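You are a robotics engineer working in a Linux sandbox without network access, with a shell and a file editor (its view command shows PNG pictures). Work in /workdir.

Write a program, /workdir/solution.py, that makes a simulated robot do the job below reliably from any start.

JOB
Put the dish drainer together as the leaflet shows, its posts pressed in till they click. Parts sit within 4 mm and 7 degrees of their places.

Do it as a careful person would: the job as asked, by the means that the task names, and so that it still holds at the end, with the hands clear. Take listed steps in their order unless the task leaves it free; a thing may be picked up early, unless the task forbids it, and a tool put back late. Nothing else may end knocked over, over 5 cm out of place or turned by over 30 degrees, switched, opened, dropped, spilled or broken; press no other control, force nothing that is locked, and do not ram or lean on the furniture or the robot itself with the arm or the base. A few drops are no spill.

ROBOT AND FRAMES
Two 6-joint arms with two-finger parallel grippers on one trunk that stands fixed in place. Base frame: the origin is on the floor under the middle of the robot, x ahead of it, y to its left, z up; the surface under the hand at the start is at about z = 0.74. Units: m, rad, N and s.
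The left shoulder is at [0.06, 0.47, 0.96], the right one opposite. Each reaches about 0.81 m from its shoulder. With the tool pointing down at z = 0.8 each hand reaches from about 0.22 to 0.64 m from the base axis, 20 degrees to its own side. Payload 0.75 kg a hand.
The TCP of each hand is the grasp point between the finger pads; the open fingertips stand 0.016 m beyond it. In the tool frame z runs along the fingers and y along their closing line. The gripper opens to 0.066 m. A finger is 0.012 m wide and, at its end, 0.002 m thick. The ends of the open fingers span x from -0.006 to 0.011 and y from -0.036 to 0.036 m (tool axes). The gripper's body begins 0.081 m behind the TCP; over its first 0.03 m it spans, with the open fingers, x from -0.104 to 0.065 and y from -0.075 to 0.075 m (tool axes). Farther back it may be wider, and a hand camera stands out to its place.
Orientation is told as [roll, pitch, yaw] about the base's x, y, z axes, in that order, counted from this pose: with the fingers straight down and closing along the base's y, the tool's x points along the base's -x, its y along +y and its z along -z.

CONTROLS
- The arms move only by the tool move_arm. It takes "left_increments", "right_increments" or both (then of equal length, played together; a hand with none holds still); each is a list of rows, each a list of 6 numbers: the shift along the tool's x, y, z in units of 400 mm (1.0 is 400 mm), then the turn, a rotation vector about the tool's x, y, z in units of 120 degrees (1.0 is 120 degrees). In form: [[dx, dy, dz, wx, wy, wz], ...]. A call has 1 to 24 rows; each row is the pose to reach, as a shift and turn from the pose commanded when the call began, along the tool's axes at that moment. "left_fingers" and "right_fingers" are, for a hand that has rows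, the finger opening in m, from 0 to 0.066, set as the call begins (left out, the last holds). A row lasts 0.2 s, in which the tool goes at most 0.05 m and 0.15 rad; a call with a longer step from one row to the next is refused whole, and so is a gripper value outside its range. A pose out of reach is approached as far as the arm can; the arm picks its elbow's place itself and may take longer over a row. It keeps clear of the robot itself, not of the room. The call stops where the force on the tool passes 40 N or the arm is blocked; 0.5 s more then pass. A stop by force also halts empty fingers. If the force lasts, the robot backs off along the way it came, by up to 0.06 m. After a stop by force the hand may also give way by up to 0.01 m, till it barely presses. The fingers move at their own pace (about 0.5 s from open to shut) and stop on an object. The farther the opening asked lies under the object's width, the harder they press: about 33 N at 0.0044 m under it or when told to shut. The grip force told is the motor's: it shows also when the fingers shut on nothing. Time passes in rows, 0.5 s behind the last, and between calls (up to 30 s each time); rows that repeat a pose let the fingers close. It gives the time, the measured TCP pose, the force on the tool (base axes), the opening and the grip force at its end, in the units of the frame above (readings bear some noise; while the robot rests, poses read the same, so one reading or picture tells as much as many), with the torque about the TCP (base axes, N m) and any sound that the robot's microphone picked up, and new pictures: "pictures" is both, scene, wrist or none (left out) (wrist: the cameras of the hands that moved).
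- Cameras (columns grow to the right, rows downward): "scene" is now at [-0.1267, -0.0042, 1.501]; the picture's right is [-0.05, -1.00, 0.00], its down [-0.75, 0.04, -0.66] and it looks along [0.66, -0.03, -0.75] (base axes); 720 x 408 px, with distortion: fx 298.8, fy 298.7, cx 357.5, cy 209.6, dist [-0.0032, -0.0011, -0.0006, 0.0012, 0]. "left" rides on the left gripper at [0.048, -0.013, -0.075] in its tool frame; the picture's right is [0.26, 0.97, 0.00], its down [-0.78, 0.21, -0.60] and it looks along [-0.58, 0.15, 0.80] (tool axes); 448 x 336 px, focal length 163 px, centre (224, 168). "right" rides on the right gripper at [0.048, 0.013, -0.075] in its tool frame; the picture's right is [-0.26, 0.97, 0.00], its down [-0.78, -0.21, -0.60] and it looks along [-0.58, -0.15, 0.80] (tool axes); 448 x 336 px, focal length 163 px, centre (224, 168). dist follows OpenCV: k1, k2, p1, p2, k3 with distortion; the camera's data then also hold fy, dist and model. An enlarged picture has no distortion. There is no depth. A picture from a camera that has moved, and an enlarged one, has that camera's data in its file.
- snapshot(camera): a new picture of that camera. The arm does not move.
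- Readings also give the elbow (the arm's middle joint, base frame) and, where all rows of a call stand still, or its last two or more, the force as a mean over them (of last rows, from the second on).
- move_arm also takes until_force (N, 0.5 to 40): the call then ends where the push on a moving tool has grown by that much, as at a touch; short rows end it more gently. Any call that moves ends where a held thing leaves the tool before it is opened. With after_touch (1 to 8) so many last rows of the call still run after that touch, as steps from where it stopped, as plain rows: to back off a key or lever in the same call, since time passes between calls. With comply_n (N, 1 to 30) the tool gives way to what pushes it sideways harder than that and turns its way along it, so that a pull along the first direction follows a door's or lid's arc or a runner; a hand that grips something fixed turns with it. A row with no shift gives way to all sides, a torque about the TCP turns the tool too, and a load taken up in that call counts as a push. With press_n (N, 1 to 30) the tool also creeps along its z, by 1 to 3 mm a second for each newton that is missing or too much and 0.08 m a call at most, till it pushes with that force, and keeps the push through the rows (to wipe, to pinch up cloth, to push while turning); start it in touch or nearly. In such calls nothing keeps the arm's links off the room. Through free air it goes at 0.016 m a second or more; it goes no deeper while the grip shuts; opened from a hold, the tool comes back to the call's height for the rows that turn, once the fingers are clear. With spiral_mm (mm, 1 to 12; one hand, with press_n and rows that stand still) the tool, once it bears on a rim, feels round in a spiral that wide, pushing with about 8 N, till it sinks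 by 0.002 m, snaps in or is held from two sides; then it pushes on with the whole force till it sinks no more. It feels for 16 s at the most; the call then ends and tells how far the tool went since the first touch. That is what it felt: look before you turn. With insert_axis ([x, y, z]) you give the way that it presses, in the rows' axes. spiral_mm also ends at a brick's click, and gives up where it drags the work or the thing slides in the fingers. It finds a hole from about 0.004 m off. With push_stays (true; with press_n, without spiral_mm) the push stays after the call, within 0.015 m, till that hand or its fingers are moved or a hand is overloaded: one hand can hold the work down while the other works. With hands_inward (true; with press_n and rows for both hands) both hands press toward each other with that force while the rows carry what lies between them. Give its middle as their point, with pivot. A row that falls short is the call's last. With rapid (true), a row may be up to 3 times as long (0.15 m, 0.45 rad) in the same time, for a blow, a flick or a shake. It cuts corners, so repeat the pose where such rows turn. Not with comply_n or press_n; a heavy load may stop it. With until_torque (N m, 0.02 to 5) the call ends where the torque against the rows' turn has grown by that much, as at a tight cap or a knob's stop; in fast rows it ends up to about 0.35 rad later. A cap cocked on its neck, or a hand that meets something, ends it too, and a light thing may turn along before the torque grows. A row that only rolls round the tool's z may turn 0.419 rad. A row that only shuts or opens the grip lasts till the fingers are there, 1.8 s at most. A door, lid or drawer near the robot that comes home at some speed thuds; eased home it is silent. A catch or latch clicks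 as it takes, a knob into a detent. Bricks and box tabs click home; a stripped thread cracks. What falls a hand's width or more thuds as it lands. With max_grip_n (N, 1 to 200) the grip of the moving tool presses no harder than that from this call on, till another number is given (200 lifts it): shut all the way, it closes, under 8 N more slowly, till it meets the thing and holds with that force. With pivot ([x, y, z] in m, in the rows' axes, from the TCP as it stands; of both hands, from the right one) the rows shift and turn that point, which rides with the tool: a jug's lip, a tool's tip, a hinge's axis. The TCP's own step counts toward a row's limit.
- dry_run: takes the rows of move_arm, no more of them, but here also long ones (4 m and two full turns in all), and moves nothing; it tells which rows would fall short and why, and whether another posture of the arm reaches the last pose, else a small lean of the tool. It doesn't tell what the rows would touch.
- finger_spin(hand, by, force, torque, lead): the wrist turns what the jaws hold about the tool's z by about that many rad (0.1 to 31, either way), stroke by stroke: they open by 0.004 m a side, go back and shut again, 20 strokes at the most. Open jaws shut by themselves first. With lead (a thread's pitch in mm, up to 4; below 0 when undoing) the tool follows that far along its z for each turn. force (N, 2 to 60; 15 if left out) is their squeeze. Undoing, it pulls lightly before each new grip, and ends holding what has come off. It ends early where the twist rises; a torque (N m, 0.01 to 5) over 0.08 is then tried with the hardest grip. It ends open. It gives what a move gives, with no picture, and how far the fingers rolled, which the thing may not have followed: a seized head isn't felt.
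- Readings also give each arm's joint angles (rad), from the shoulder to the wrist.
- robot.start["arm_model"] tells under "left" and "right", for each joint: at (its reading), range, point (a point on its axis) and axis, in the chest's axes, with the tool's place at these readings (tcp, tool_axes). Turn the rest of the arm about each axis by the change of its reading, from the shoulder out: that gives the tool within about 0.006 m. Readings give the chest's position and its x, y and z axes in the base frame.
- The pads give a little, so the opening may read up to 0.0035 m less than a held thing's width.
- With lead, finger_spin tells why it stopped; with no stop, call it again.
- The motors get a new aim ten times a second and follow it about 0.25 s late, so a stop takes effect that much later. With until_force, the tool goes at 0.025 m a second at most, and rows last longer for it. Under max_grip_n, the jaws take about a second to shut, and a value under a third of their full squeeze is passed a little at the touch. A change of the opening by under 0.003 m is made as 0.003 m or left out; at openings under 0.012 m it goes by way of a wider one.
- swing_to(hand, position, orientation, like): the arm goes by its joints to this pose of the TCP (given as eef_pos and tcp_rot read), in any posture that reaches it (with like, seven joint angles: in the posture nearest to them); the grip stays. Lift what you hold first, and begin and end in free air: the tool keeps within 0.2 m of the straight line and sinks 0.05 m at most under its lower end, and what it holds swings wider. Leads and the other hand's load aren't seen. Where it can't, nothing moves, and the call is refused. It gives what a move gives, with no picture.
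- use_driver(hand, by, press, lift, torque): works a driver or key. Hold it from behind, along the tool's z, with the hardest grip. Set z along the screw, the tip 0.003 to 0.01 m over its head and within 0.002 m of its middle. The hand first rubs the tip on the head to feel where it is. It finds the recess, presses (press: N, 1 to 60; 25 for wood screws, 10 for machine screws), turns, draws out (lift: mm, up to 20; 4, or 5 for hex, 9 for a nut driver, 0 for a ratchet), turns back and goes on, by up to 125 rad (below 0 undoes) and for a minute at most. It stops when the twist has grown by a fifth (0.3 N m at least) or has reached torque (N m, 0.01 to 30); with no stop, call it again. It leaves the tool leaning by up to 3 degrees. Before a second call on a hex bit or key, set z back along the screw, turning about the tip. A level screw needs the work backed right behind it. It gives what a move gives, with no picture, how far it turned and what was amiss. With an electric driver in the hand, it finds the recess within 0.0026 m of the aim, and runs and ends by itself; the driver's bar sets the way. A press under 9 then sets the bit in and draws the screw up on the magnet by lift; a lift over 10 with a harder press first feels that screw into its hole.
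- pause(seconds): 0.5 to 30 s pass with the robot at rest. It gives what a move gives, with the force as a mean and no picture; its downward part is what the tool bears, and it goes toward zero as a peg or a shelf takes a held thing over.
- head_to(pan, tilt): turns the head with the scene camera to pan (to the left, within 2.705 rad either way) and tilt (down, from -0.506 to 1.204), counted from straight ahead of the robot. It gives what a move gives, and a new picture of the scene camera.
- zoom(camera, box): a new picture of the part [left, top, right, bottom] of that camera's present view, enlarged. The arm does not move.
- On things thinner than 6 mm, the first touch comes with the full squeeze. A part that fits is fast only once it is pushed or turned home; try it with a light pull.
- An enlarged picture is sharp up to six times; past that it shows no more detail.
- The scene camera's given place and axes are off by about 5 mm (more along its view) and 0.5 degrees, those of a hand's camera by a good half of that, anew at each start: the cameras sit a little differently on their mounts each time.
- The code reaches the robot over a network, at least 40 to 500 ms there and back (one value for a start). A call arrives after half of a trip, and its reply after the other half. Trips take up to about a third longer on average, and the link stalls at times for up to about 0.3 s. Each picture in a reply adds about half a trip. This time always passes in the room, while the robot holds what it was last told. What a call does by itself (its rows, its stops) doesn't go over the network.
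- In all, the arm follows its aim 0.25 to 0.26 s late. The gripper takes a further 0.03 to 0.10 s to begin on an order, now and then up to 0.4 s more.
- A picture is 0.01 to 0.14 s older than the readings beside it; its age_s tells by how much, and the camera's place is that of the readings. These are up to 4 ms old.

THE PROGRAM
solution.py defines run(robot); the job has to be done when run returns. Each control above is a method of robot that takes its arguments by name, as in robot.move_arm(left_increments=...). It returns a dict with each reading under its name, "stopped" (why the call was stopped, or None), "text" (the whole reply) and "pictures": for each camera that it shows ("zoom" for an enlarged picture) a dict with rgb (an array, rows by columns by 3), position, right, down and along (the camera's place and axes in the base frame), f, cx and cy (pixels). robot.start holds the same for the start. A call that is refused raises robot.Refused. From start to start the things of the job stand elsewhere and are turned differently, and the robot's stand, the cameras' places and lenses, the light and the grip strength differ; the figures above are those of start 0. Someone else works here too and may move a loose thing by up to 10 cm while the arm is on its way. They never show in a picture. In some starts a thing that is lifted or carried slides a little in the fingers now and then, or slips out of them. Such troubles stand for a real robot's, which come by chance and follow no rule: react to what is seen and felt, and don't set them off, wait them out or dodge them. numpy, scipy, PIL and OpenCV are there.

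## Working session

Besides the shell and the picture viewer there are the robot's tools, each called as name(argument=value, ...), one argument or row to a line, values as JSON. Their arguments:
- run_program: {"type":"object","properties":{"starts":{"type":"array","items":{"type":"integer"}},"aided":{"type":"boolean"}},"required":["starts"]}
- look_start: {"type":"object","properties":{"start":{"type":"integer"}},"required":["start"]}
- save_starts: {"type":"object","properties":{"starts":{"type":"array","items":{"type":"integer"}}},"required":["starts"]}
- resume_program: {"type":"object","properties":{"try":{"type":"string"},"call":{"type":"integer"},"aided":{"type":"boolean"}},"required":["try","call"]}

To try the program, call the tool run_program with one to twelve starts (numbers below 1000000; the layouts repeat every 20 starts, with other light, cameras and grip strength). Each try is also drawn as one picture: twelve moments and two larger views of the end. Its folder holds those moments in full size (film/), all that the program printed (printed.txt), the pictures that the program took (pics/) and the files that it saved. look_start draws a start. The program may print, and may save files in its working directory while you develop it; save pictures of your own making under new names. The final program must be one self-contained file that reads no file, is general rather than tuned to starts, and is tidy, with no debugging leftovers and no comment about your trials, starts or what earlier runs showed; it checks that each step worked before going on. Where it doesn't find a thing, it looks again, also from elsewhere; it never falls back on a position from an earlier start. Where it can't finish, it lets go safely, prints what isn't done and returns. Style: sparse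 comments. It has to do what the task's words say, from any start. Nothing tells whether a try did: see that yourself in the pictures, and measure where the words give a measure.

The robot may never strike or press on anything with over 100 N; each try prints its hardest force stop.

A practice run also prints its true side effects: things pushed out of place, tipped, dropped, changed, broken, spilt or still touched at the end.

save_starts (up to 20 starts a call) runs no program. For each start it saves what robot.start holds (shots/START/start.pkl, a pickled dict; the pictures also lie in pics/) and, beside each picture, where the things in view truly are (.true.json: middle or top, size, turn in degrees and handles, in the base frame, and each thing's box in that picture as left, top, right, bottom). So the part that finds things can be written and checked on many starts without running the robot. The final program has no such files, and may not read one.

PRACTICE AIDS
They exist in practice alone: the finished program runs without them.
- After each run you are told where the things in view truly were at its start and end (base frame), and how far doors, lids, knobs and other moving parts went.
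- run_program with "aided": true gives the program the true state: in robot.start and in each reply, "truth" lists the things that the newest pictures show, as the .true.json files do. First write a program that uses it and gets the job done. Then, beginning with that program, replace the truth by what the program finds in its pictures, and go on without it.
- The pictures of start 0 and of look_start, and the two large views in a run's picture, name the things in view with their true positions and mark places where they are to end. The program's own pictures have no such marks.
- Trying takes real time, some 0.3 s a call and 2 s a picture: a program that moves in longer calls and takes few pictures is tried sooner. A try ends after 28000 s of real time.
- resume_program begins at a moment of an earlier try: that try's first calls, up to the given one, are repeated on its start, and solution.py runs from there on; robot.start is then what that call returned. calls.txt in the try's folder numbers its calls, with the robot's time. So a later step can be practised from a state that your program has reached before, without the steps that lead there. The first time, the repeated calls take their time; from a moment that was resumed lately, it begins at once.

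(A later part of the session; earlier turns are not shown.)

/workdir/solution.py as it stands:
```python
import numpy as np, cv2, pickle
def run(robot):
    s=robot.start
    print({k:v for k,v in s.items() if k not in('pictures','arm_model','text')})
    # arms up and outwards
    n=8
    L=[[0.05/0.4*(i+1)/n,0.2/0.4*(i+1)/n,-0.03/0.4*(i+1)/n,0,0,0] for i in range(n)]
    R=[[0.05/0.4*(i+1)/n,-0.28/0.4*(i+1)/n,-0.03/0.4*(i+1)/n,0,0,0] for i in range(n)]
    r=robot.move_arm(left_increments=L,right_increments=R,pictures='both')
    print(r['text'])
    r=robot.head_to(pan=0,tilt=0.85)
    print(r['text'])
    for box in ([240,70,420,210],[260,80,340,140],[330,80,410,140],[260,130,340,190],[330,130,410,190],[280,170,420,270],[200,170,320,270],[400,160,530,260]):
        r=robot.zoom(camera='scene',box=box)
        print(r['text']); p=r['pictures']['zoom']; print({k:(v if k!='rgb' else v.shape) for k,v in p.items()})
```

run_program(
  starts=[3],
  aided=true,
)

```text
start 3: the program ran to its end; ended at 4 s after 10 calls; force stops 0; side effects: none; picture: runs/003_start3/film.png
truly, at the start (base frame, m): drainer base middle [0.372, 0.004, 0.753], turned -91.0 degrees; plate hoop middle [0.386, 0.421, 0.794], turned -96.0 degrees; plate hoop middle [0.382, 0.386, 0.794], turned -96.0 degrees; plate hoop middle [0.378, 0.35, 0.794], turned -96.0 degrees; plate hoop middle [0.374, 0.314, 0.794], turned -96.0 degrees; plate hoop middle [0.37, 0.278, 0.794], turned -96.0 degrees; plate hoop middle [0.366, 0.242, 0.794], turned -96.0 degrees; teal cutlery cup middle [0.318, -0.397, 0.79], turned -19.0 degrees; cup divider middle [0.357, -0.219, 0.8], turned -93.0 degrees; cup divider middle [0.305, -0.217, 0.8], turned -93.0 degrees; yellow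 sponge dish middle [0.354, -0.304, 0.763], turned -93.0 degrees; teal glass post middle [0.462, -0.226, 0.807], turned -93.0 degrees; teal glass post middle [0.46, -0.282, 0.807], turned -93.0 degrees; teal glass post middle [0.457, -0.338, 0.807], turned -93.0 degrees; teal glass post middle [0.455, -0.394, 0.807], turned -93.0 degrees; hoop board middle [0.376, 0.332, 0.758], turned -96.0 degrees
truly, at the end (base frame, m): drainer base middle [0.372, 0.004, 0.753], turned -91.0 degrees; plate hoop middle [0.386, 0.421, 0.794], turned -96.0 degrees; plate hoop middle [0.382, 0.386, 0.794], turned -96.0 degrees; plate hoop middle [0.378, 0.35, 0.794], turned -96.0 degrees; plate hoop middle [0.374, 0.314, 0.794], turned -96.0 degrees; plate hoop middle [0.37, 0.278, 0.794], turned -96.0 degrees; plate hoop middle [0.366, 0.242, 0.794], turned -96.0 degrees; teal cutlery cup middle [0.318, -0.397, 0.79], turned -19.0 degrees; cup divider middle [0.357, -0.219, 0.8], turned -93.0 degrees; cup divider middle [0.305, -0.217, 0.8], turned -93.0 degrees; yellow sponge dish middle [0.354, -0.304, 0.763], turned -93.0 degrees; teal glass post middle [0.462, -0.226, 0.807], turned -93.0 degrees; teal glass post middle [0.46, -0.282, 0.807], turned -93.0 degrees; teal glass post middle [0.457, -0.338, 0.807], turned -93.0 degrees; teal glass post middle [0.455, -0.394, 0.807], turned -93.0 degrees; hoop board middle [0.376, 0.332, 0.758], turned -96.0 degrees
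e-04, -6.594e-01]), 'along': array([ 6.594e-01,  4.000e-04, -7.518e-01]), 'f': 854.8, 'cx': 441.1, 'cy': 410.1, 'age_s': 0.019, 'rgb': (411, 720, 3)}
6.84 times; it has an f, cx and cy of its own
{'position': array([-1.2650e-01,  1.0000e-04,  1.5011e+00]), 'right': array([ 6.e-04, -1.e+00,  0.e+00]), 'down': array([-7.518e-01, -4.000e-04, -6.594e-01]), 'along': array([ 6.594e-01,  4.000e-04, -7.518e-01]), 'f': 1994.8, 'cx': 754.3, 'cy': 888.0, 'age_s': 0.019, 'rgb': (411, 720, 3)}
6.84 times; it has an f, cx and cy of its own
{'position': array([-1.2650e-01,  1.0000e-04,  1.5011e+00]), 'right': array([ 6.e-04, -1.e+00,  0.e+00]), 'down': array([-7.518e-01, -4.000e-04, -6.594e-01]), 'along': array([ 6.594e-01,  4.000e-04, -7.518e-01]), 'f': 1994.8, 'cx': 275.0, 'cy': 887.4, 'age_s': 0.028, 'rgb': (411, 720, 3)}
6.85 times; it has an f, cx and cy of its own
{'position': array([-1.2650e-01,  1.0000e-04,  1.5011e+00]), 'right': array([ 6.e-04, -1.e+00,  0.e+00]), 'down': array([-7.518e-01, -4.000e-04, -6.594e-01]), 'along': array([ 6.594e-01,  4.000e-04, -7.518e-01]), 'f': 1997.5, 'cx': 754.5, 'cy': 546.0, 'age_s': 0.018, 'rgb': (411, 720, 3)}
6.85 times; it has an f, cx and cy of its own
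{'position': array([-1.2650e-01,  1.0000e-04,  1.5011e+00]), 'right': array([ 6.e-04, -1.e+00,  0.e+00]), 'down': array([-7.518e-01, -4.000e-04, -6.594e-01]), 'along': array([ 6.594e-01,  4.000e-04, -7.518e-01]), 'f': 1997.5, 'cx': 274.4, 'cy': 545.4, 'age_s': 0.031, 'rgb': (411, 720, 3)}
4.11 times; it has an f, cx and cy of its own
{'position': array([-1.2650e-01,  1.0000e-04,  1.5011e+00]), 'right': array([ 6.e-04, -1.e+00,  0.e+00]), 'down': array([-7.518e-01, -4.000e-04, -6.594e-01]), 'along': array([ 6.594e-01,  4.000e-04, -7.518e-01]), 'f': 1197.2, 'cx': 391.1, 'cy': 162.7, 'age_s': 0.03, 'rgb': (411, 720, 3)}
4.10 times; it has an f, cx and cy of its own
{'position': array([-1.2650e-01,  1.0000e-04,  1.5011e+00]), 'right': array([ 6.e-04, -1.e+00,  0.e+00]), 'down': array([-7.518e-01, -4.000e-04, -6.594e-01]), 'along': array([ 6.594e-01,  4.000e-04, -7.518e-01]), 'f': 1195.2, 'cx': 760.8, 'cy': 162.5, 'age_s': 0.02, 'rgb': (411, 720, 3)}
4.11 times; it has an f, cx and cy of its own
{'position': array([-1.2650e-01,  1.0000e-04,  1.5011e+00]), 'right': array([ 6.e-04, -1.e+00,  0.e+00]), 'down': array([-7.518e-01, -4.000e-04, -6.594e-01]), 'along': array([ 6.594e-01,  4.000e-04, -7.518e-01]), 'f': 1198.2, 'cx': -81.7, 'cy': 203.8, 'age_s': 0.029, 'rgb': (411, 720, 3)}
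```

```bash
cd /workdir; ls runs/003_start3 runs/003_start3/pics runs/003_start3/film; cat runs/003_start3/calls.txt; head -c 3500 runs/003_start3/printed.txt
```

```text
runs/003_start3:
calls.txt
film
film.png
pics
printed.txt
solution.py

runs/003_start3/film:
00_0s.png
01_0s.png
02_2s.png
03_2s.png
04_2s.png
05_2s.png
06_3s.png
07_3s.png
08_3s.png
09_3s.png
10_4s.png
11_4s.png

runs/003_start3/pics:
000_left.json
000_left.png
000_right.json
000_right.png
000_scene.json
000_scene.png
001_left.json
001_left.png
001_right.json
001_right.png
001_scene.json
001_scene.png
002_scene.json
002_scene.png
003_zoom.json
003_zoom.png
004_zoom.json
004_zoom.png
005_zoom.json
005_zoom.png
006_zoom.json
006_zoom.png
007_zoom.json
007_zoom.png
008_zoom.json
008_zoom.png
009_zoom.json
009_zoom.png
010_zoom.json
010_zoom.png
1 2.2 s move_arm
2 3.4 s head_to
3 3.5 s zoom
4 3.6 s zoom
5 3.7 s zoom
6 3.8 s zoom
7 3.9 s zoom
8 4.0 s zoom
9 4.0 s zoom
10 4.2 s zoom
{'stopped': None, 'clock': 0.0, 'left_eef_pos': [0.4153, 0.2448, 0.9744], 'left_tcp_rot': [0.007, 0.012, 0.0], 'left_ft_force': [-1.0, 0.4, -0.1], 'left_ft_torque': [-0.03, -0.01, 0.0], 'left_grip_width': 0.066, 'left_grasp_force': 0.0, 'left_joint angles': [0.564, 0.244, 0.0, 1.536, 0.0, 1.375, 0.564], 'left_elbow': [0.1702, 0.3999, 1.237], 'right_eef_pos': [0.3376, -0.1056, 1.0286], 'right_tcp_rot': [-0.011, 0.008, 0.002], 'right_ft_force': [0.7, 0.3, -0.1], 'right_ft_torque': [-0.01, 0.0, -0.02], 'right_grip_width': 0.066, 'right_grasp_force': 0.1, 'right_joint angles': [0.92, 0.358, 0.0, 1.185, 0.002, 1.613, 0.918], 'right_elbow': [0.158, -0.342, 1.22], 'chest position': [-0.0001, -0.0001, 0.96], 'chest axes': [[1.0, 0.0004, 0.0], [-0.0004, 1.0, 0.0], [0.0, 0.0, 1.0]], 'head pan, tilt': [-0.061, 0.78], 'truth': [{'name': 'drainer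 base', 'centre': [0.372, 0.004, 0.753], 'size': [0.33, 0.22, 0.026], 'yaw': -91.0, 'tilt': 0, 'foot_top_z': [0.74, 0.766]}, {'name': 'plate hoop', 'centre': [0.386, 0.421, 0.794], 'size': [0.006, 0.098, 0.088], 'yaw': -96.0, 'tilt': 0, 'foot_top_z': [0.75, 0.838]}, {'name': 'plate hoop', 'centre': [0.382, 0.386, 0.794], 'size': [0.006, 0.098, 0.088], 'yaw': -96.0, 'tilt': 0, 'foot_top_z': [0.75, 0.838]}, {'name': 'plate hoop', 'centre': [0.378, 0.35, 0.794], 'size': [0.006, 0.098, 0.088], 'yaw': -96.0, 'tilt': 0, 'foot_top_z': [0.75, 0.838]}, {'name': 'plate hoop', 'centre': [0.374, 0.314, 0.794], 'size': [0.006, 0.098, 0.088], 'yaw': -96.0, 'tilt': 0, 'foot_top_z': [0.75, 0.838]}, {'name': 'plate hoop', 'centre': [0.37, 0.278, 0.794], 'size': [0.006, 0.098, 0.088], 'yaw': -96.0, 'tilt': 0, 'foot_top_z': [0.75, 0.838]}, {'name': 'plate hoop', 'centre': [0.366, 0.242, 0.794], 'size': [0.006, 0.098, 0.088], 'yaw': -96.0, 'tilt': 0, 'foot_top_z': [0.75, 0.838]}, {'name': 'teal cutlery cup', 'centre': [0.318, -0.397, 0.79], 'size': [0.056, 0.104, 0.08], 'yaw': -19.0, 'tilt': 0, 'foot_top_z': [0.75, 0.83]}, {'name': 'cup divider', 'centre': [0.357, -0.219, 0.8], 'size': [0.049, 0.003, 0.1], 'yaw': -93.0, 'tilt': 0, 'foot_top_z': [0.75, 0.85]}, {'name': 'cup divider', 'centre': [0.305, -0.217, 0.8], 'size': [0.049, 0.003, 0.1], 'yaw': -93.0, 'tilt': 0, 'foot_top_z': [0.75, 0.85]}, {'name': 'yellow sponge dish', 'centre': [0.354, -0.304, 0.763], 'size': [0.05, 0.084, 0.026], 'yaw': -93.0, 'tilt': 0, 'foot_top_z': [0.75, 0.776]}, {'name': 'teal glass post', 'centre': [0.462, -0.226, 0.807], 'size': [0.016, 0.016, 0.111], 'yaw': -93.0, 'tilt': 0, 'foot_top_z': [0.752, 0.863]}, {'name': 'teal glass post', 'centre': [0.46, -0.282, 0.807], 'size': [0.016, 0.016, 0.111], 'yaw': -93.0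, 'tilt': 0, 'foot_top_z': [0.752, 0.863]}, {'name': 'teal glass post', 'centre': [0.457, -0.338, 0.807], 'size': [0.016, 0.016, 0.111], 'yaw': -93.0, 'tilt': 0, 'foot_top_z': [0.752, 0.863]}, {'name': 'teal glass post', 'centre': [0.455, -0.394, 0.807], 'size': [0.016, 0.016, 0.111], 'yaw': -93.0, 'tilt': 0, 'foot_top_z': [0.752, 0.863]}, {'name': 'hoop board', 'centre': [0.376, 0.332, 0.758], 'size': [0.24, 0.24, 0.036], 'yaw': -96.0, 'tilt': 0, 'foot_top_z': [0.74, 0.776]}]}
clock: 2.2
left_eef_pos: [0.3686, 0.4444, 1.0043]
left_tcp_rot: [0.002, 0.017, 0.0]
left_ft_force: [4.6, -0.3, -0.1]
left_ft_torque: [0.04, -0.14, 0.02]
left_grip_width: 0.066
left_grasp_force: 0.0
left_joint angles: [0.084, -0.133, 0.0, 1.909, 0.0, 1.384, 0.082]
left_elbow: [0.0791, 0.468, 1.265]
right_eef_pos: [0.2909, -0.3817, 1.0596]
right_tcp_rot: [0.002, 0.007, 
```

View /workdir/runs/003_start3/film.png

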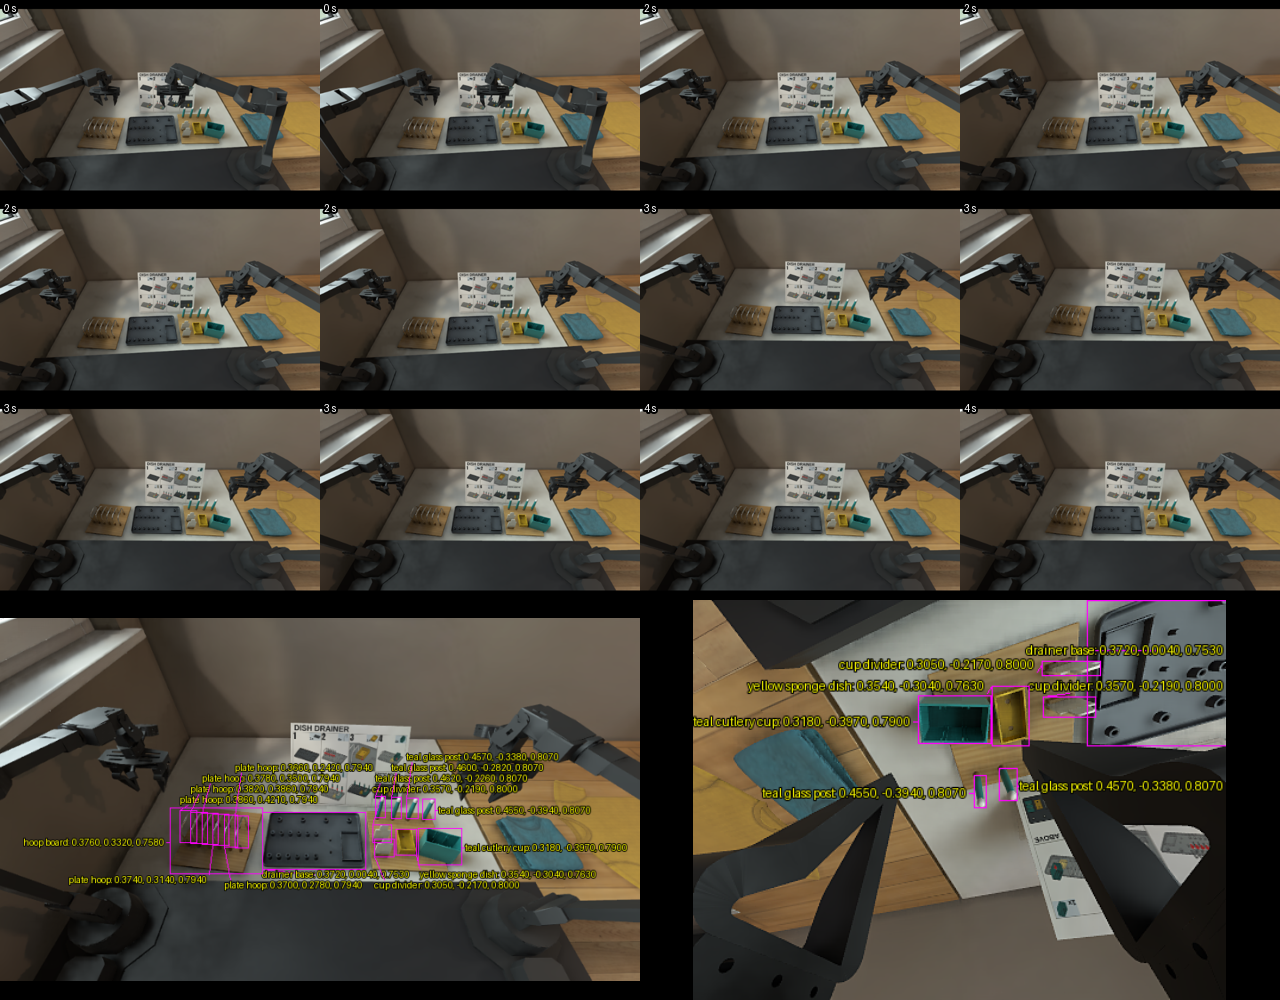

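```bash
cd /workdir; python3 -c "
import cv2,numpy as np
p='runs/003_start3/pics/%03d_zoom.png'
I=[cv2.imread(p%i) for i in range(3,11)]
cv2.imwrite('pics/a.png',np.vstack([np.hstack(I[1:3]),np.hstack(I[3:5])]))
cv2.imwrite('pics/b.png',np.vstack([np.hstack([I[0],I[5]]),np.hstack(I[6:8])]))
"
```

```text
(no output)
```

View /workdir/pics/a.png

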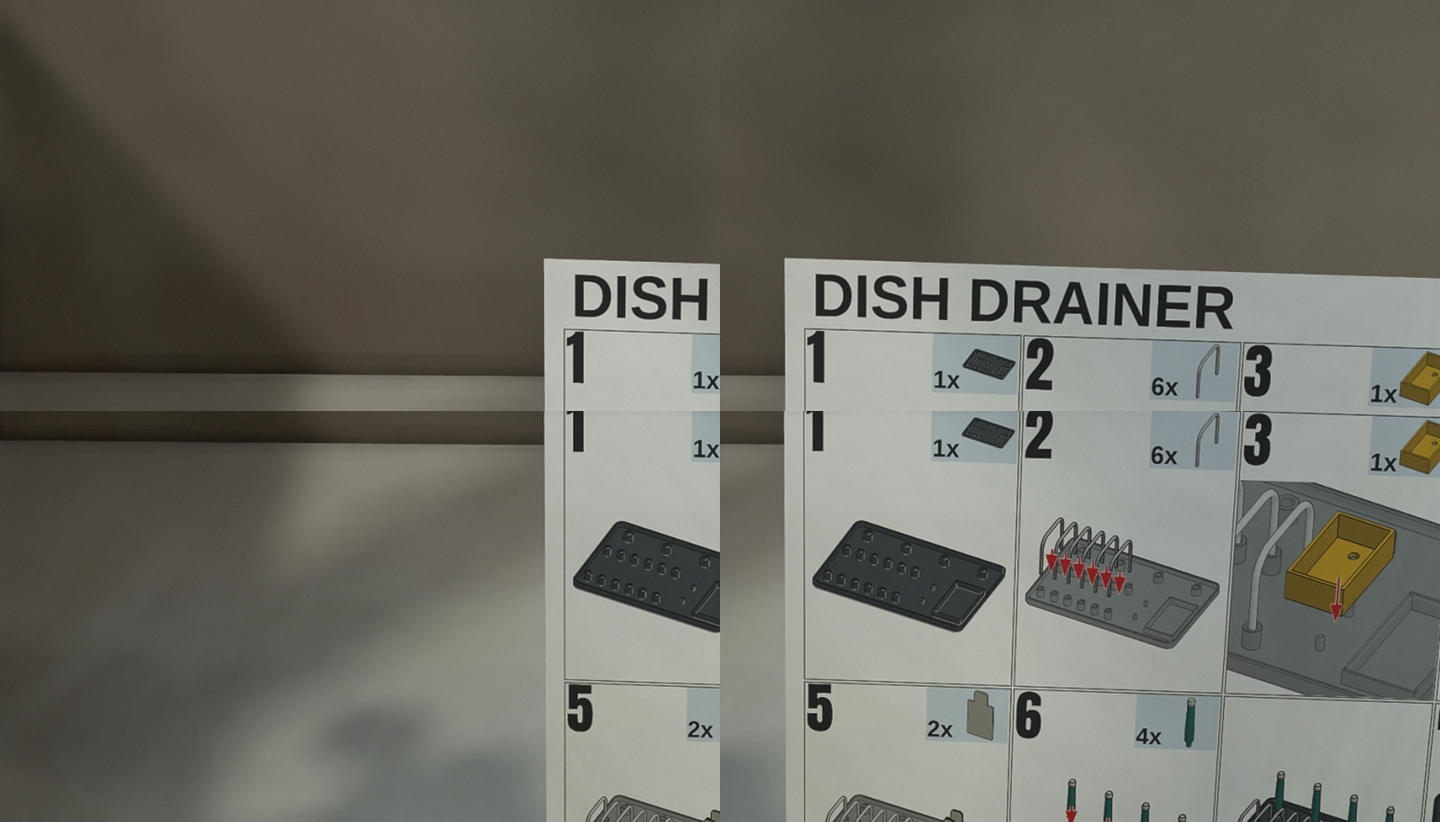

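View /workdir/pics/b.png

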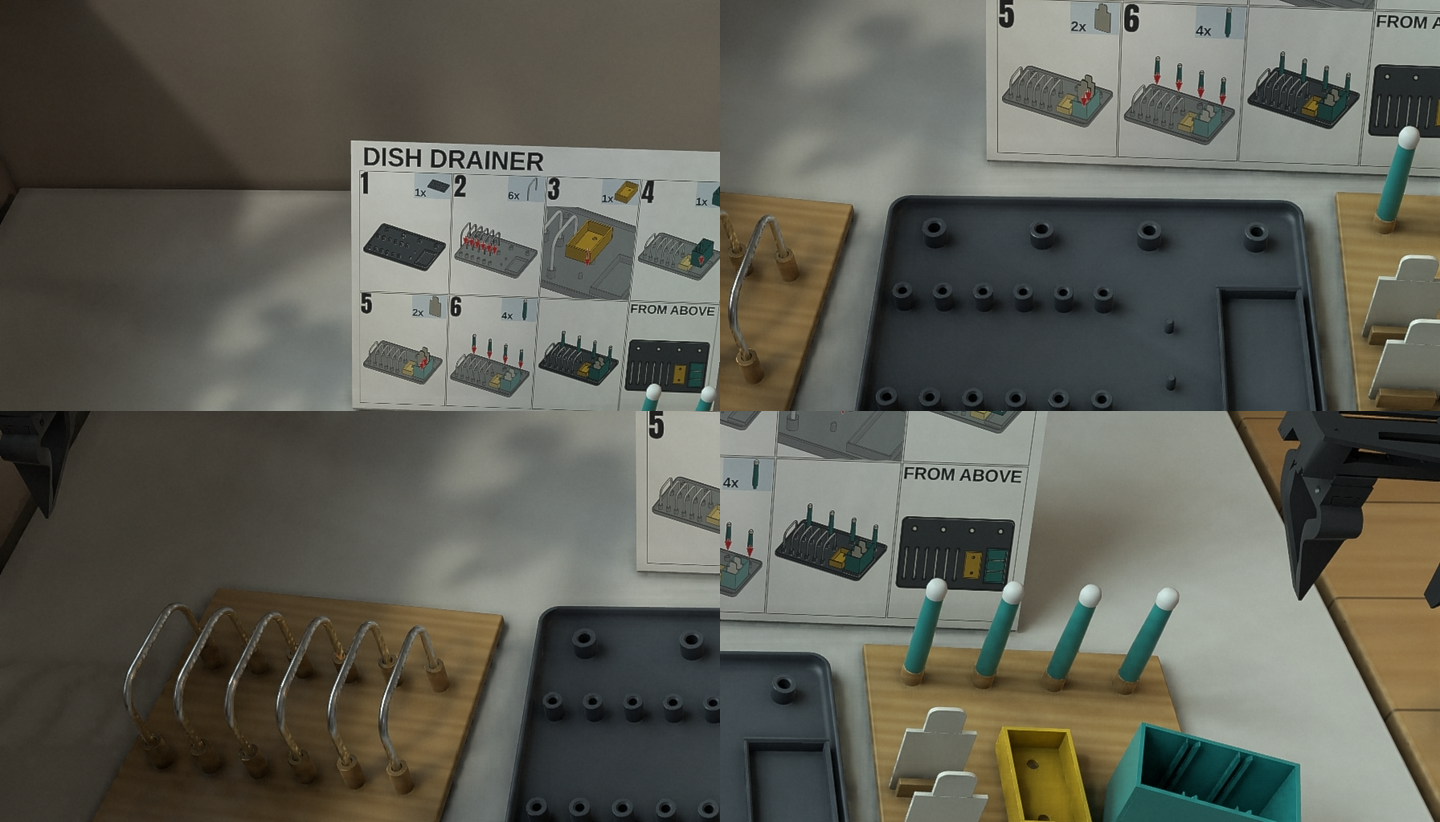

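```bash
mkdir -p /workdir/dev && cd /workdir/dev && cat > x_lib.py <<'E'
import numpy as np, cv2, pickle, time
from scipy.spatial.transform import Rotation as Rot
R0=np.diag([-1.,1.,-1.])
def rpy2R(r): return Rot.from_euler('xyz',r).as_matrix()@R0
def rv(v): return Rot.from_rotvec(v).as_matrix()
def lg(R): return Rot.from_matrix(R).as_rotvec()
def Rz(a): return rv([0,0,a])
def ori(yaw,lean=0.,lean_dir=None):
    d=yaw if lean_dir is None else lean_dir
    return rv(lean*np.array([np.sin(d),-np.cos(d),0]))@Rz(yaw)@R0
class X:
    def __init__(s,robot):
        s.r=robot; s.last=robot.start; s.log=[('start',{},robot.start,None)]
        s.cmd={h:[np.array(s.last[h+'_eef_pos'],float),R0.copy()] for h in('left','right')}
    def call(s,name,tag='',**k):
        r=getattr(s.r,name)(**k)
        if 'left_eef_pos' in r: s.last=r
        s.log.append((name+':'+tag,k,r,{h:[c[0].copy(),c[1].copy()] for h,c in s.cmd.items()}))
        return r
    def meas(s,h): return np.array(s.last[h+'_eef_pos']),rpy2R(s.last[h+'_tcp_rot'])
    def rows(s,h,p,R,n):
        p0,Rc=s.cmd[h]; d=Rc.T@(p-p0); w=lg(Rc.T@R)
        return [list(np.r_[d*(i+1)/n/0.4,w*(i+1)/n/np.radians(120)]) for i in range(n)]
    def go(s,tg,step=0.035,hold=1,tag='',**k):
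        n=1
        tg={h:(np.array(p,float),s.cmd[h][1] if R is None else R) for h,(p,R) in tg.items()}
        for h,(p,R) in tg.items():
            n=max(n,int(np.ceil(np.linalg.norm(p-s.cmd[h][0])/step)),int(np.ceil(np.linalg.norm(lg(s.cmd[h][1].T@R))/0.13)))
        for h,(p,R) in tg.items():
            rows=s.rows(h,p,R,n); k[h+'_increments']=rows+[rows[-1]]*min(hold,24-n); s.cmd[h]=[p,R]
        r=s.call('move_arm',tag,**k)
        if r['stopped']: print('STOP',r['stopped'])
        return r
    def zoom(s,cam,box,tag=''): return s.call('zoom',tag,camera=cam,box=[float(b) for b in box])
    def save(s,n='log.pkl'): pickle.dump(s.log,open(n,'wb'))
def proj(pic,P):
    d=np.atleast_2d(P)-pic['position']
    z=d@pic['along']
    return np.c_[pic['cx']+pic['f']*(d@pic['right'])/z,pic['cy']+pic['f']*(d@pic['down'])/z]
def truth(r,name): return [t for t in r['truth'] if name in t['name']]
E
cat > e1.py <<'E'
def run(robot):
    x=X(robot)
    try: body(x)
    finally: x.save()
def body(x):
    T=x.last
    x.go({'left':([0.33,0.42,1.02],R0),'right':([0.3,-0.42,1.02],R0)})
    r=x.call('head_to',pan=0,tilt=0.95); pic=r['pictures']['scene']
    def zs(P,w=60,tag=''):
        u,v=proj(pic,np.array(P))[0]
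        return x.zoom('scene',[u-w,v-w*0.57,u+w,v+w*0.57],tag)
    print(zs([0.372,0.004,0.753])['text'])
    zs([0.376,0.332,0.79],75); zs([0.38,-0.31,0.79],75)
    zs([0.62,-0.08,0.86],50); zs([0.6,-0.12,0.78],40)
    def wz(h,boxes):
        for b in boxes: print(x.zoom(h,b)['text'])
    # base from above with the right hand
    for p in ([0.39,-0.09,0.86],[0.39,-0.03,0.88]):
        x.go({'right':([p[0],p[1]-0.1,0.98],R0)})
        r=x.go({'right':(p,R0)},pictures='wrist'); print(r['text'])
        wz('right',[[112,0,336,168]])
    x.go({'right':([0.39,-0.1,0.98],R0)})
    for p in ([0.36,-0.40,0.90],[0.39,-0.30,0.90],[0.36,-0.22,0.91],[0.46,-0.28,0.92]):
        x.go({'right':([p[0],p[1],0.95],R0)})
        r=x.go({'right':(p,R0)},pictures='wrist')
        wz('right',[[140,0,308,126]])
    x.go({'right':([0.3,-0.42,1.02],R0)})
    for p in ([0.39,0.30,0.89],[0.38,0.09,0.86]):
        x.go({'left':([p[0],p[1],0.95],R0)})
        r=x.go({'left':(p,R0)},pictures='wrist'); print(r['text'])
        wz('left',[[112,0,336,168]])
E
cat x_lib.py e1.py > ../solution.py
```

```text
(no output)
```

run_program(
  starts=[3],
  aided=true,
)

```text
start 3: the program ran to its end; ended at 35 s after 33 calls; force stops 0; side effects: none; picture: runs/004_start3/film.png
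truly, at the start (base frame, m): drainer base middle [0.372, 0.004, 0.753], turned -91.0 degrees; plate hoop middle [0.386, 0.421, 0.794], turned -96.0 degrees; plate hoop middle [0.382, 0.386, 0.794], turned -96.0 degrees; plate hoop middle [0.378, 0.35, 0.794], turned -96.0 degrees; plate hoop middle [0.374, 0.314, 0.794], turned -96.0 degrees; plate hoop middle [0.37, 0.278, 0.794], turned -96.0 degrees; plate hoop middle [0.366, 0.242, 0.794], turned -96.0 degrees; teal cutlery cup middle [0.318, -0.397, 0.79], turned -19.0 degrees; cup divider middle [0.357, -0.219, 0.8], turned -93.0 degrees; cup divider middle [0.305, -0.217, 0.8], turned -93.0 degrees; yellow sponge dish middle [0.354, -0.304, 0.763], turned -93.0 degrees; teal glass post middle [0.462, -0.226, 0.807], turned -93.0 degrees; teal glass post middle [0.46, -0.282, 0.807], turned -93.0 degrees; teal glass post middle [0.457, -0.338, 0.807], turned -93.0 degrees; teal glass post middle [0.455, -0.394, 0.807], turned -93.0 degrees; hoop board middle [0.376, 0.332, 0.758], turned -96.0 degrees
truly, at the end (base frame, m): drainer base middle [0.372, 0.004, 0.753], turned -91.0 degrees; plate hoop middle [0.386, 0.421, 0.794], turned -96.0 degrees; plate hoop middle [0.382, 0.386, 0.794], turned -96.0 degrees; plate hoop middle [0.378, 0.35, 0.794], turned -96.0 degrees; plate hoop middle [0.374, 0.314, 0.794], turned -96.0 degrees; plate hoop middle [0.37, 0.278, 0.794], turned -96.0 degrees; plate hoop middle [0.366, 0.242, 0.794], turned -96.0 degrees; teal cutlery cup middle [0.318, -0.397, 0.79], turned -19.0 degrees; cup divider middle [0.357, -0.219, 0.8], turned -93.0 degrees; cup divider middle [0.305, -0.217, 0.8], turned -93.0 degrees; yellow sponge dish middle [0.354, -0.304, 0.763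], turned -93.0 degrees; teal glass post middle [0.462, -0.226, 0.807], turned -93.0 degrees; teal glass post middle [0.46, -0.282, 0.807], turned -93.0 degrees; teal glass post middle [0.457, -0.338, 0.807], turned -93.0 degrees; teal glass post middle [0.455, -0.394, 0.807], turned -93.0 degrees; hoop board middle [0.376, 0.332, 0.758], turned -96.0 degrees
gles: [0.182, -0.25, 0.0, 1.969, 0.0, 1.442, 0.182]
left_elbow: [0.0442, 0.4732, 1.265]
right_eef_pos: [0.3865, -0.0346, 0.8824]
right_tcp_rot: [-0.011, 0.012, 0.0]
right_ft_force: [-4.4, -6.7, 0.3]
right_ft_torque: [-0.08, 0.06, 0.02]
right_grip_width: 0.066
right_grasp_force: 0.0
right_joint angles: [0.927, 0.771, 0.0, 0.97, 0.003, 1.415, 0.925]
right_elbow: [0.211, -0.269, 1.1339]
right joints allow a turn about the tool's z of: [2.094, -3.84]
chest position: [-0.0001, -0.0001, 0.96]
chest axes: [[1.0, 0.0, 0.0], [0.0, 1.0, 0.0], [0.0, 0.0, 1.0]]
head pan, tilt: [0.0, 0.951]
2.00 times; it has an f, cx and cy of its own
2.67 times; it has an f, cx and cy of its own
2.67 times; it has an f, cx and cy of its own
2.67 times; it has an f, cx and cy of its own
2.67 times; it has an f, cx and cy of its own
clock: 30.9
left_eef_pos: [0.39, 0.2998, 0.8972]
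left_tcp_rot: [-0.002, -0.001, 0.0]
left_ft_force: [0.7, 0.1, 2.7]
left_ft_torque: [0.01, 0.06, -0.03]
left_grip_width: 0.066
left_grasp_force: 0.1
left_joint angles: [0.475, 0.173, 0.0, 1.915, 0.002, 1.052, 0.475]
left_elbow: [0.158, 0.4201, 1.245]
right_eef_pos: [0.3006, -0.4186, 1.0224]
right_tcp_rot: [0.004, 0.013, -0.002]
right_ft_force: [2.3, 2.4, 0.5]
right_ft_torque: [0.0, -0.1, -0.01]
right_grip_width: 0.066
right_grasp_force: 0.0
right_joint angles: [0.206, -0.356, 0.0, 2.059, 0.007, 1.45, 0.206]
right_elbow: [0.0119, -0.4799, 1.2619]
left joints allow a turn about the tool's z of: [3.491, -2.443]
chest position: [-0.0001, -0.0001, 0.96]
chest axes: [[1.0, 0.0, 0.0], [0.0, 1.0, 0.0], [0.0, 0.0, 1.0]]
head pan, tilt: [0.0, 0.951]
2.00 times; it has an f, cx and cy of its own
clock: 34.5
left_eef_pos: [0.3828, 0.09, 0.8676]
left_tcp_rot: [0.002, 0.001, -0.002]
left_ft_force: [1.1, 0.0, 1.6]
left_ft_torque: [0.08, 0.08, 0.01]
left_grip_width: 0.066
left_grasp_force: 0.0
left_joint angles: [0.867, 0.6, 0.0, 1.333, 0.0, 1.211, 0.866]
left_elbow: [0.202, 0.3029, 1.1738]
right_eef_pos: [0.3001, -0.4189, 1.0225]
right_tcp_rot: [0.003, 0.014, -0.002]
right_ft_force: [3.0, 1.2, 0.0]
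right_ft_torque: [0.04, -0.1, -0.04]
right_grip_width: 0.066
right_grasp_force: 0.0
right_joint angles: [0.206, -0.358, 0.0, 2.061, 0.007, 1.45, 0.206]
right_elbow: [0.0119, -0.4799, 1.2619]
left joints allow a turn about the tool's z of: [3.84, -2.094]
chest position: [-0.0001, -0.0001, 0.96]
chest axes: [[1.0, 0.0, 0.0], [0.0, 1.0, 0.0], [0.0, 0.0, 1.0]]
head pan, tilt: [0.0, 0.951]
2.00 times; it has an f, cx and cy of its own
```

```bash
cd /workdir; ls runs/004_start3 runs/004_start3/pics | grep -v json | tr '\n' ' '; python3 -c "
import cv2,numpy as np,glob
F=sorted(glob.glob('runs/004_start3/pics/*zoom.png'))
I=[cv2.imread(f) for f in F]
print([(f[-12:],i.shape) for f,i in zip(F,I)])
I0=[cv2.resize(i,(720,411)) for i in I[:5]]
cv2.imwrite('pics/a.png',np.vstack([np.hstack(I0[0:2]),np.hstack(I0[2:4])]))
J=I[5:]
cv2.imwrite('pics/b.png',np.vstack([np.hstack(J[0:3]),np.hstack(J[3:6]),np.hstack(J[6:8]+[J[0]*0])]))
"
```

```text
runs/004_start3: calls.txt film film.png log.pkl pics printed.txt solution.py  runs/004_start3/pics: 000_left.png 000_right.png 000_scene.png 002_scene.png 003_zoom.png 004_zoom.png 005_zoom.png 006_zoom.png 007_zoom.png 009_right.png 010_zoom.png 013_right.png 014_zoom.png 018_right.png 019_zoom.png 021_right.png 022_zoom.png 025_right.png 026_zoom.png 028_right.png 029_zoom.png 033_left.png 034_zoom.png 037_left.png 038_zoom.png [('003_zoom.png', (411, 720, 3)), ('004_zoom.png', (411, 720, 3)), ('005_zoom.png', (411, 720, 3)), ('006_zoom.png', (411, 720, 3)), ('007_zoom.png', (411, 720, 3)), ('010_zoom.png', (336, 448, 3)), ('014_zoom.png', (336, 448, 3)), ('019_zoom.png', (336, 448, 3)), ('022_zoom.png', (336, 448, 3)), ('026_zoom.png', (336, 448, 3)), ('029_zoom.png', (336, 448, 3)), ('034_zoom.png', (336, 448, 3)), ('038_zoom.png', (336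, 448, 3))]
```

View /workdir/pics/a.png

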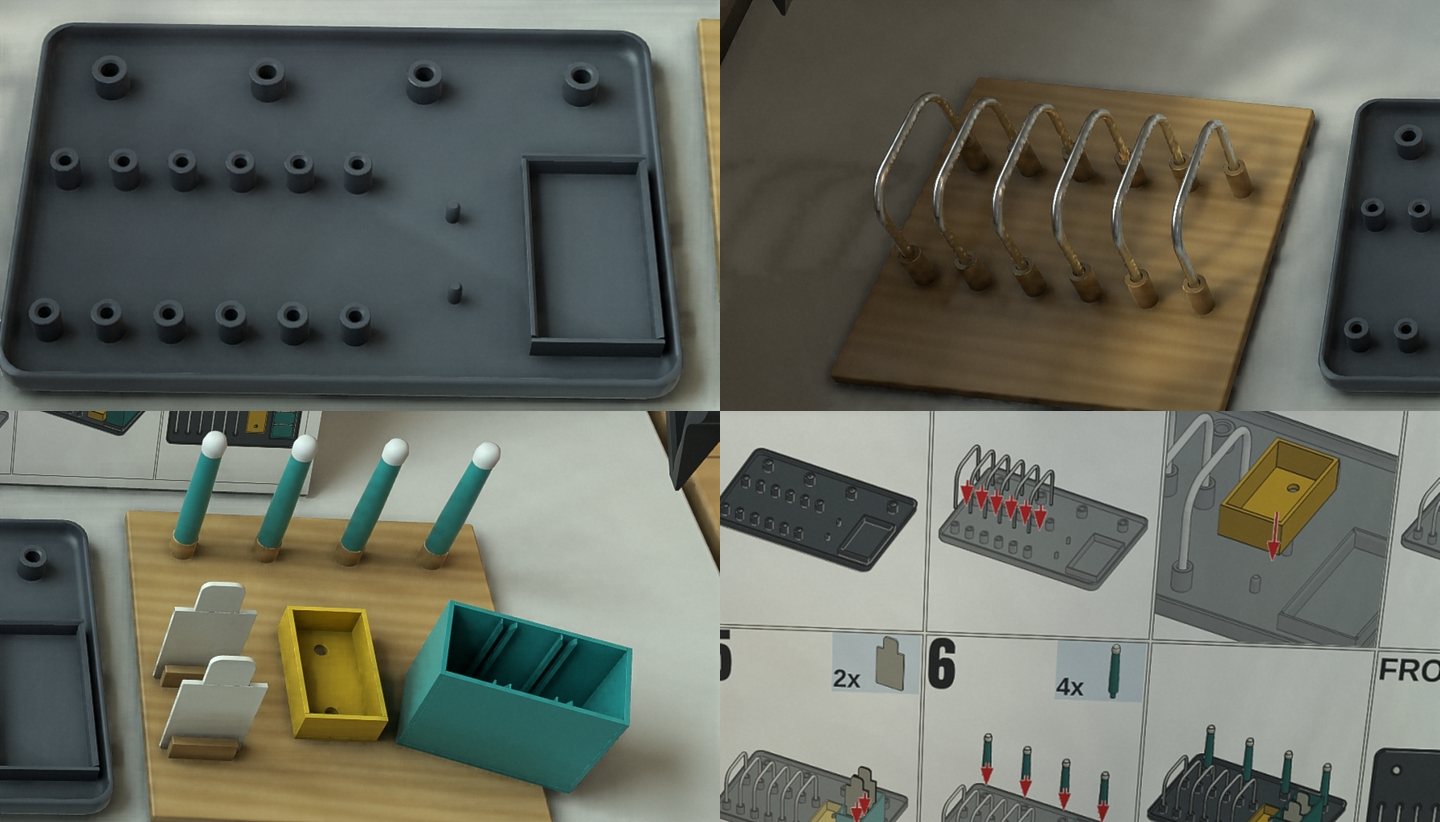

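View /workdir/pics/b.png

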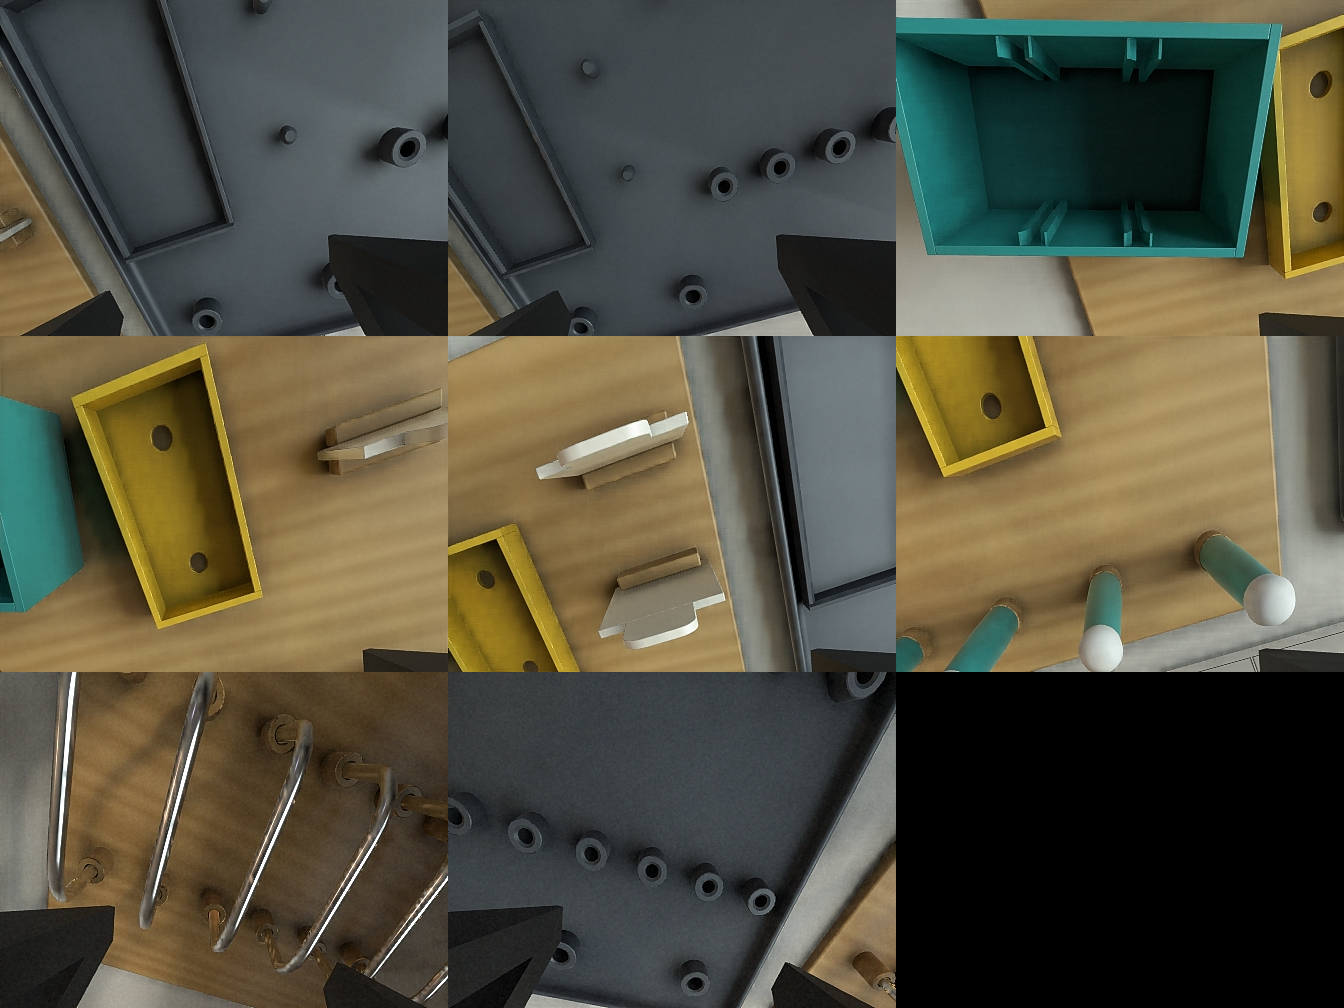

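```bash
cd /workdir/dev && cat > u.py <<'E'
import pickle,numpy as np,cv2,sys
from x_lib import *
np.set_printoptions(precision=4,suppress=True,linewidth=200)
def load(run): 
    import glob
    return pickle.load(open(glob.glob(f'/workdir/runs/{run}*/log.pkl')[0],'rb'))
def pics(L): return [(i,n,c,p) for i,(n,k,r,_) in enumerate(L) for c,p in r.get('pictures',{}).items()]
def bp(p,uv,z):
    uv=np.atleast_2d(uv).astype(float)
    d=p['along']+np.outer((uv[:,0]-p['cx'])/p['f'],p['right'])+np.outer((uv[:,1]-p['cy'])/p['f'],p['down'])
    return p['position']+d*((z-p['position'][2])/d[:,2])[:,None]
def save(name,im): cv2.imwrite(f'/workdir/pics/{name}.png',np.ascontiguousarray(im[:,:,::-1]) if im.ndim==3 else im)
def tile(ims,nc,size=None):
    if size: ims=[cv2.resize(i,size,interpolation=cv2.INTER_AREA) for i in ims]
    H=max(i.shape[0] for i in ims);W=max(i.shape[1] for i in ims)
    ims=[np.pad(i,((0,H-i.shape[0]),(0,W-i.shape[1]),(0,0))) for i in ims]
    while len(ims)%nc: ims.append(ims[0]*0)
    return np.vstack([np.hstack(ims[i:i+nc]) for i in range(0,len(ims),nc)])
E
python3 -c "
from u import *
L=load('004')
for i,n,c,p in pics(L): print(i,n,c,p['f'],p['cx'],p['cy'],p['position'])
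print(L[3][2].keys())
p=L[3][2]['pictures']['zoom']
def obj(P,c=(0.372,0.004),yaw=-91): return (Rz(np.radians(-yaw))@(P-np.r_[c,0]).T).T
print(obj(bp(p,[(109,70),(267,72),(423,75),(581,77),(64,161),(123,162),(181,163),(240,163),(299,164),(357,165),(44,312),(106,313),(168,314),(231,315),(292,315),(355,316)],0.766)))
print(obj(bp(p,[(453,207),(456,287)],0.758)))
print(obj(bp(p,[(523,156),(646,158),(665,338),(530,337)],0.762)))
print(obj(bp(p,[(60,23),(630,31),(30,376),(650,383),(40,50),(0,350),(648,55),(682,350)],0.754)))
for i,(n,k,r,c) in enumerate(L):
    if n.startswith('move'):
        for h in ('left','right'):
            if h+'_increments' in k: print(i,h,c[h][0],(np.array(r[h+'_eef_pos'])-c[h][0])*1000,r[h+'_tcp_rot'],r[h+'_ft_force'])
"

```

```text
0 start scene 291.5 357.5 209.6 [-0.1231 -0.0052  1.5069]
0 start right 163.2 224.0 168.0 [ 0.2895 -0.0917  1.1032]
0 start left 163.2 224.0 168.0 [0.3683 0.232  1.0497]
2 head_to: scene 291.5 357.5 209.6 [-0.1323  0.0001  1.4934]
3 zoom: zoom 1747.8 367.4 167.4 [-0.1323  0.0001  1.4934]
4 zoom: zoom 1392.1 893.8 213.7 [-0.1323  0.0001  1.4933]
5 zoom: zoom 1399.8 -139.1 218.6 [-0.1323  0.0001  1.4933]
6 zoom: zoom 2098.5 183.2 744.1 [-0.1323  0.0001  1.4933]
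7 zoom: zoom 2624.7 46.3 679.4 [-0.1323  0.0001  1.4933]
9 move_arm: right 163.2 224.0 168.0 [ 0.3401 -0.0797  0.936 ]
10 zoom: zoom 326.4 224.0 336.0 [ 0.3401 -0.0796  0.936 ]
12 move_arm: right 163.2 224.0 168.0 [ 0.3388 -0.0207  0.9571]
13 zoom: zoom 326.4 224.0 336.0 [ 0.3388 -0.0206  0.9572]
16 move_arm: right 163.2 224.0 168.0 [ 0.3114 -0.3908  0.9838]
17 zoom: zoom 435.2 224.0 448.0 [ 0.3114 -0.3908  0.9838]
19 move_arm: right 163.2 224.0 168.0 [ 0.342  -0.2885  0.9823]
20 zoom: zoom 435.2 224.0 448.0 [ 0.342  -0.2885  0.9822]
22 move_arm: right 163.2 224.0 168.0 [ 0.3122 -0.2067  0.9923]
23 zoom: zoom 435.2 224.0 448.0 [ 0.3122 -0.2067  0.9922]
25 move_arm: right 163.2 224.0 168.0 [ 0.4104 -0.2656  1.0009]
26 zoom: zoom 435.2 224.0 448.0 [ 0.4104 -0.2657  1.0008]
29 move_arm: left 163.2 224.0 168.0 [0.342  0.2874 0.9718]
30 zoom: zoom 326.4 224.0 336.0 [0.342  0.2874 0.9717]
32 move_arm: left 163.2 224.0 168.0 [0.3351 0.0774 0.9426]
33 zoom: zoom 326.4 224.0 336.0 [0.3351 0.0774 0.9425]
dict_keys(['stopped', 'text', '6.00 times; it has an f, cx and cy of its own', 'truth', 'pictures'])
[[-0.1354  0.076   0.766 ]
 [-0.0512  0.0761  0.766 ]
 [ 0.0317  0.0756  0.766 ]
 [ 0.1156  0.0758  0.766 ]
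 [-0.1523  0.016   0.766 ]
 [-0.122   0.0159  0.766 ]
 [-0.0922  0.0158  0.766 ]
 [-0.062   0.0164  0.766 ]
 [-0.0318  0.0163  0.766 ]
 [-0.0021  0.0162  0.766 ]
 [-0.1513 -0.0738  0.766 ]
 [-0.1213 -0.0738  0.766 ]
 [-0.0913 -0.0738  0.766 ]
 [-0.0609 -0.0738  0.766 ]
 [-0.0315 -0.0733  0.766 ]
 [-0.0011 -0.0733  0.766 ]]
[[ 0.0472 -0.0035  0.758 ]
 [ 0.0481 -0.0511  0.758 ]]
[[ 0.0835  0.0263  0.762 ]
 [ 0.1469  0.0262  0.762 ]
 [ 0.1481 -0.0805  0.762 ]
 [ 0.0832 -0.0811  0.762 ]]
[[-0.1684  0.1182  0.754 ]
 [ 0.146   0.1182  0.754 ]
 [-0.1562 -0.1023  0.754 ]
 [ 0.1404 -0.1007  0.754 ]
 [-0.177   0.0988  0.754 ]
 [-0.1726 -0.0884  0.754 ]
 [ 0.1546  0.1013  0.754 ]
 [ 0.1572 -0.0824  0.754 ]]
1 left [0.33 0.42 1.02] [ 3.8 -0.7  1.9] [0.004, 0.014, 0.0] [4.3, -1.0, 0.2]
1 right [ 0.3  -0.42  1.02] [1.5 0.8 0.9] [0.004, 0.01, -0.001] [3.3, 1.1, 0.9]
8 right [ 0.39 -0.19  0.98] [ 0.  -2.   2.1] [-0.002, 0.007, -0.002] [-4.6, -3.7, -1.3]
9 right [ 0.39 -0.09  0.86] [-2.4 -3.5  1.3] [-0.01, 0.014, -0.002] [-4.3, -4.5, 0.6]
11 right [ 0.39 -0.13  0.98] [ -2.1   0.5 -13.4] [-0.03, 0.033, -0.002] [-0.8, -0.6, -3.3]
12 right [ 0.39 -0.03  0.88] [-3.5 -4.6  2.4] [-0.011, 0.012, 0.0] [-4.4, -6.7, 0.3]
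14 right [ 0.39 -0.1   0.98] [ 0.6  4.7 -9.9] [-0.019, 0.021, -0.002] [5.3, 6.1, 1.1]
15 right [ 0.36 -0.4   0.95] [ 0.  -3.4 -0.5] [0.0, 0.025, 0.0] [4.5, 1.4, 0.5]
16 right [ 0.36 -0.4   0.9 ] [ 0.1 -3.5  9.8] [0.005, -0.003, -0.002] [1.9, -0.3, 2.2]
18 right [ 0.39 -0.3   0.95] [-1.4 -1.9  3.2] [0.002, 0.008, 0.0] [-4.0, -2.8, -2.3]
19 right [ 0.39 -0.3   0.9 ] [ 0.6 -1.   7.7] [0.005, 0.0, -0.002] [0.8, 0.5, 2.3]
21 right [ 0.36 -0.22  0.95] [-2.1 -1.9  1.8] [-0.003, 0.012, -0.002] [-3.0, -3.3, -2.9]
22 right [ 0.36 -0.22  0.91] [0.8 0.6 8. ] [0.005, 0.0, -0.002] [0.4, 0.2, 2.7]
24 right [ 0.46 -0.28  0.95] [-3.   1.1  1. ] [0.002, 0.009, -0.002] [-4.7, -2.3, -1.7]
25 right [ 0.46 -0.28  0.92] [-1.1  1.8  6.5] [0.005, 0.002, -0.002] [0.6, 0.5, 1.7]
27 right [ 0.3  -0.42  1.02] [1.5 1.8 2.8] [0.004, 0.011, -0.002] [4.0, 2.4, 1.0]
28 left [0.39 0.3  0.95] [-2.3  3.1  4.1] [0.005, 0.014, 0.0] [-4.5, 3.1, -1.3]
29 left [0.39 0.3  0.89] [ 0.  -0.2  7.2] [-0.002, -0.001, 0.0] [0.7, 0.1, 2.7]
31 left [0.38 0.09 0.95] [1.8 2.6 1.2] [0.009, 0.007, 0.0] [-4.3, 5.4, -1.3]
32 left [0.38 0.09 0.86] [2.8 0.  7.6] [0.002, 0.001, -0.002] [1.1, 0.0, 1.6]
```

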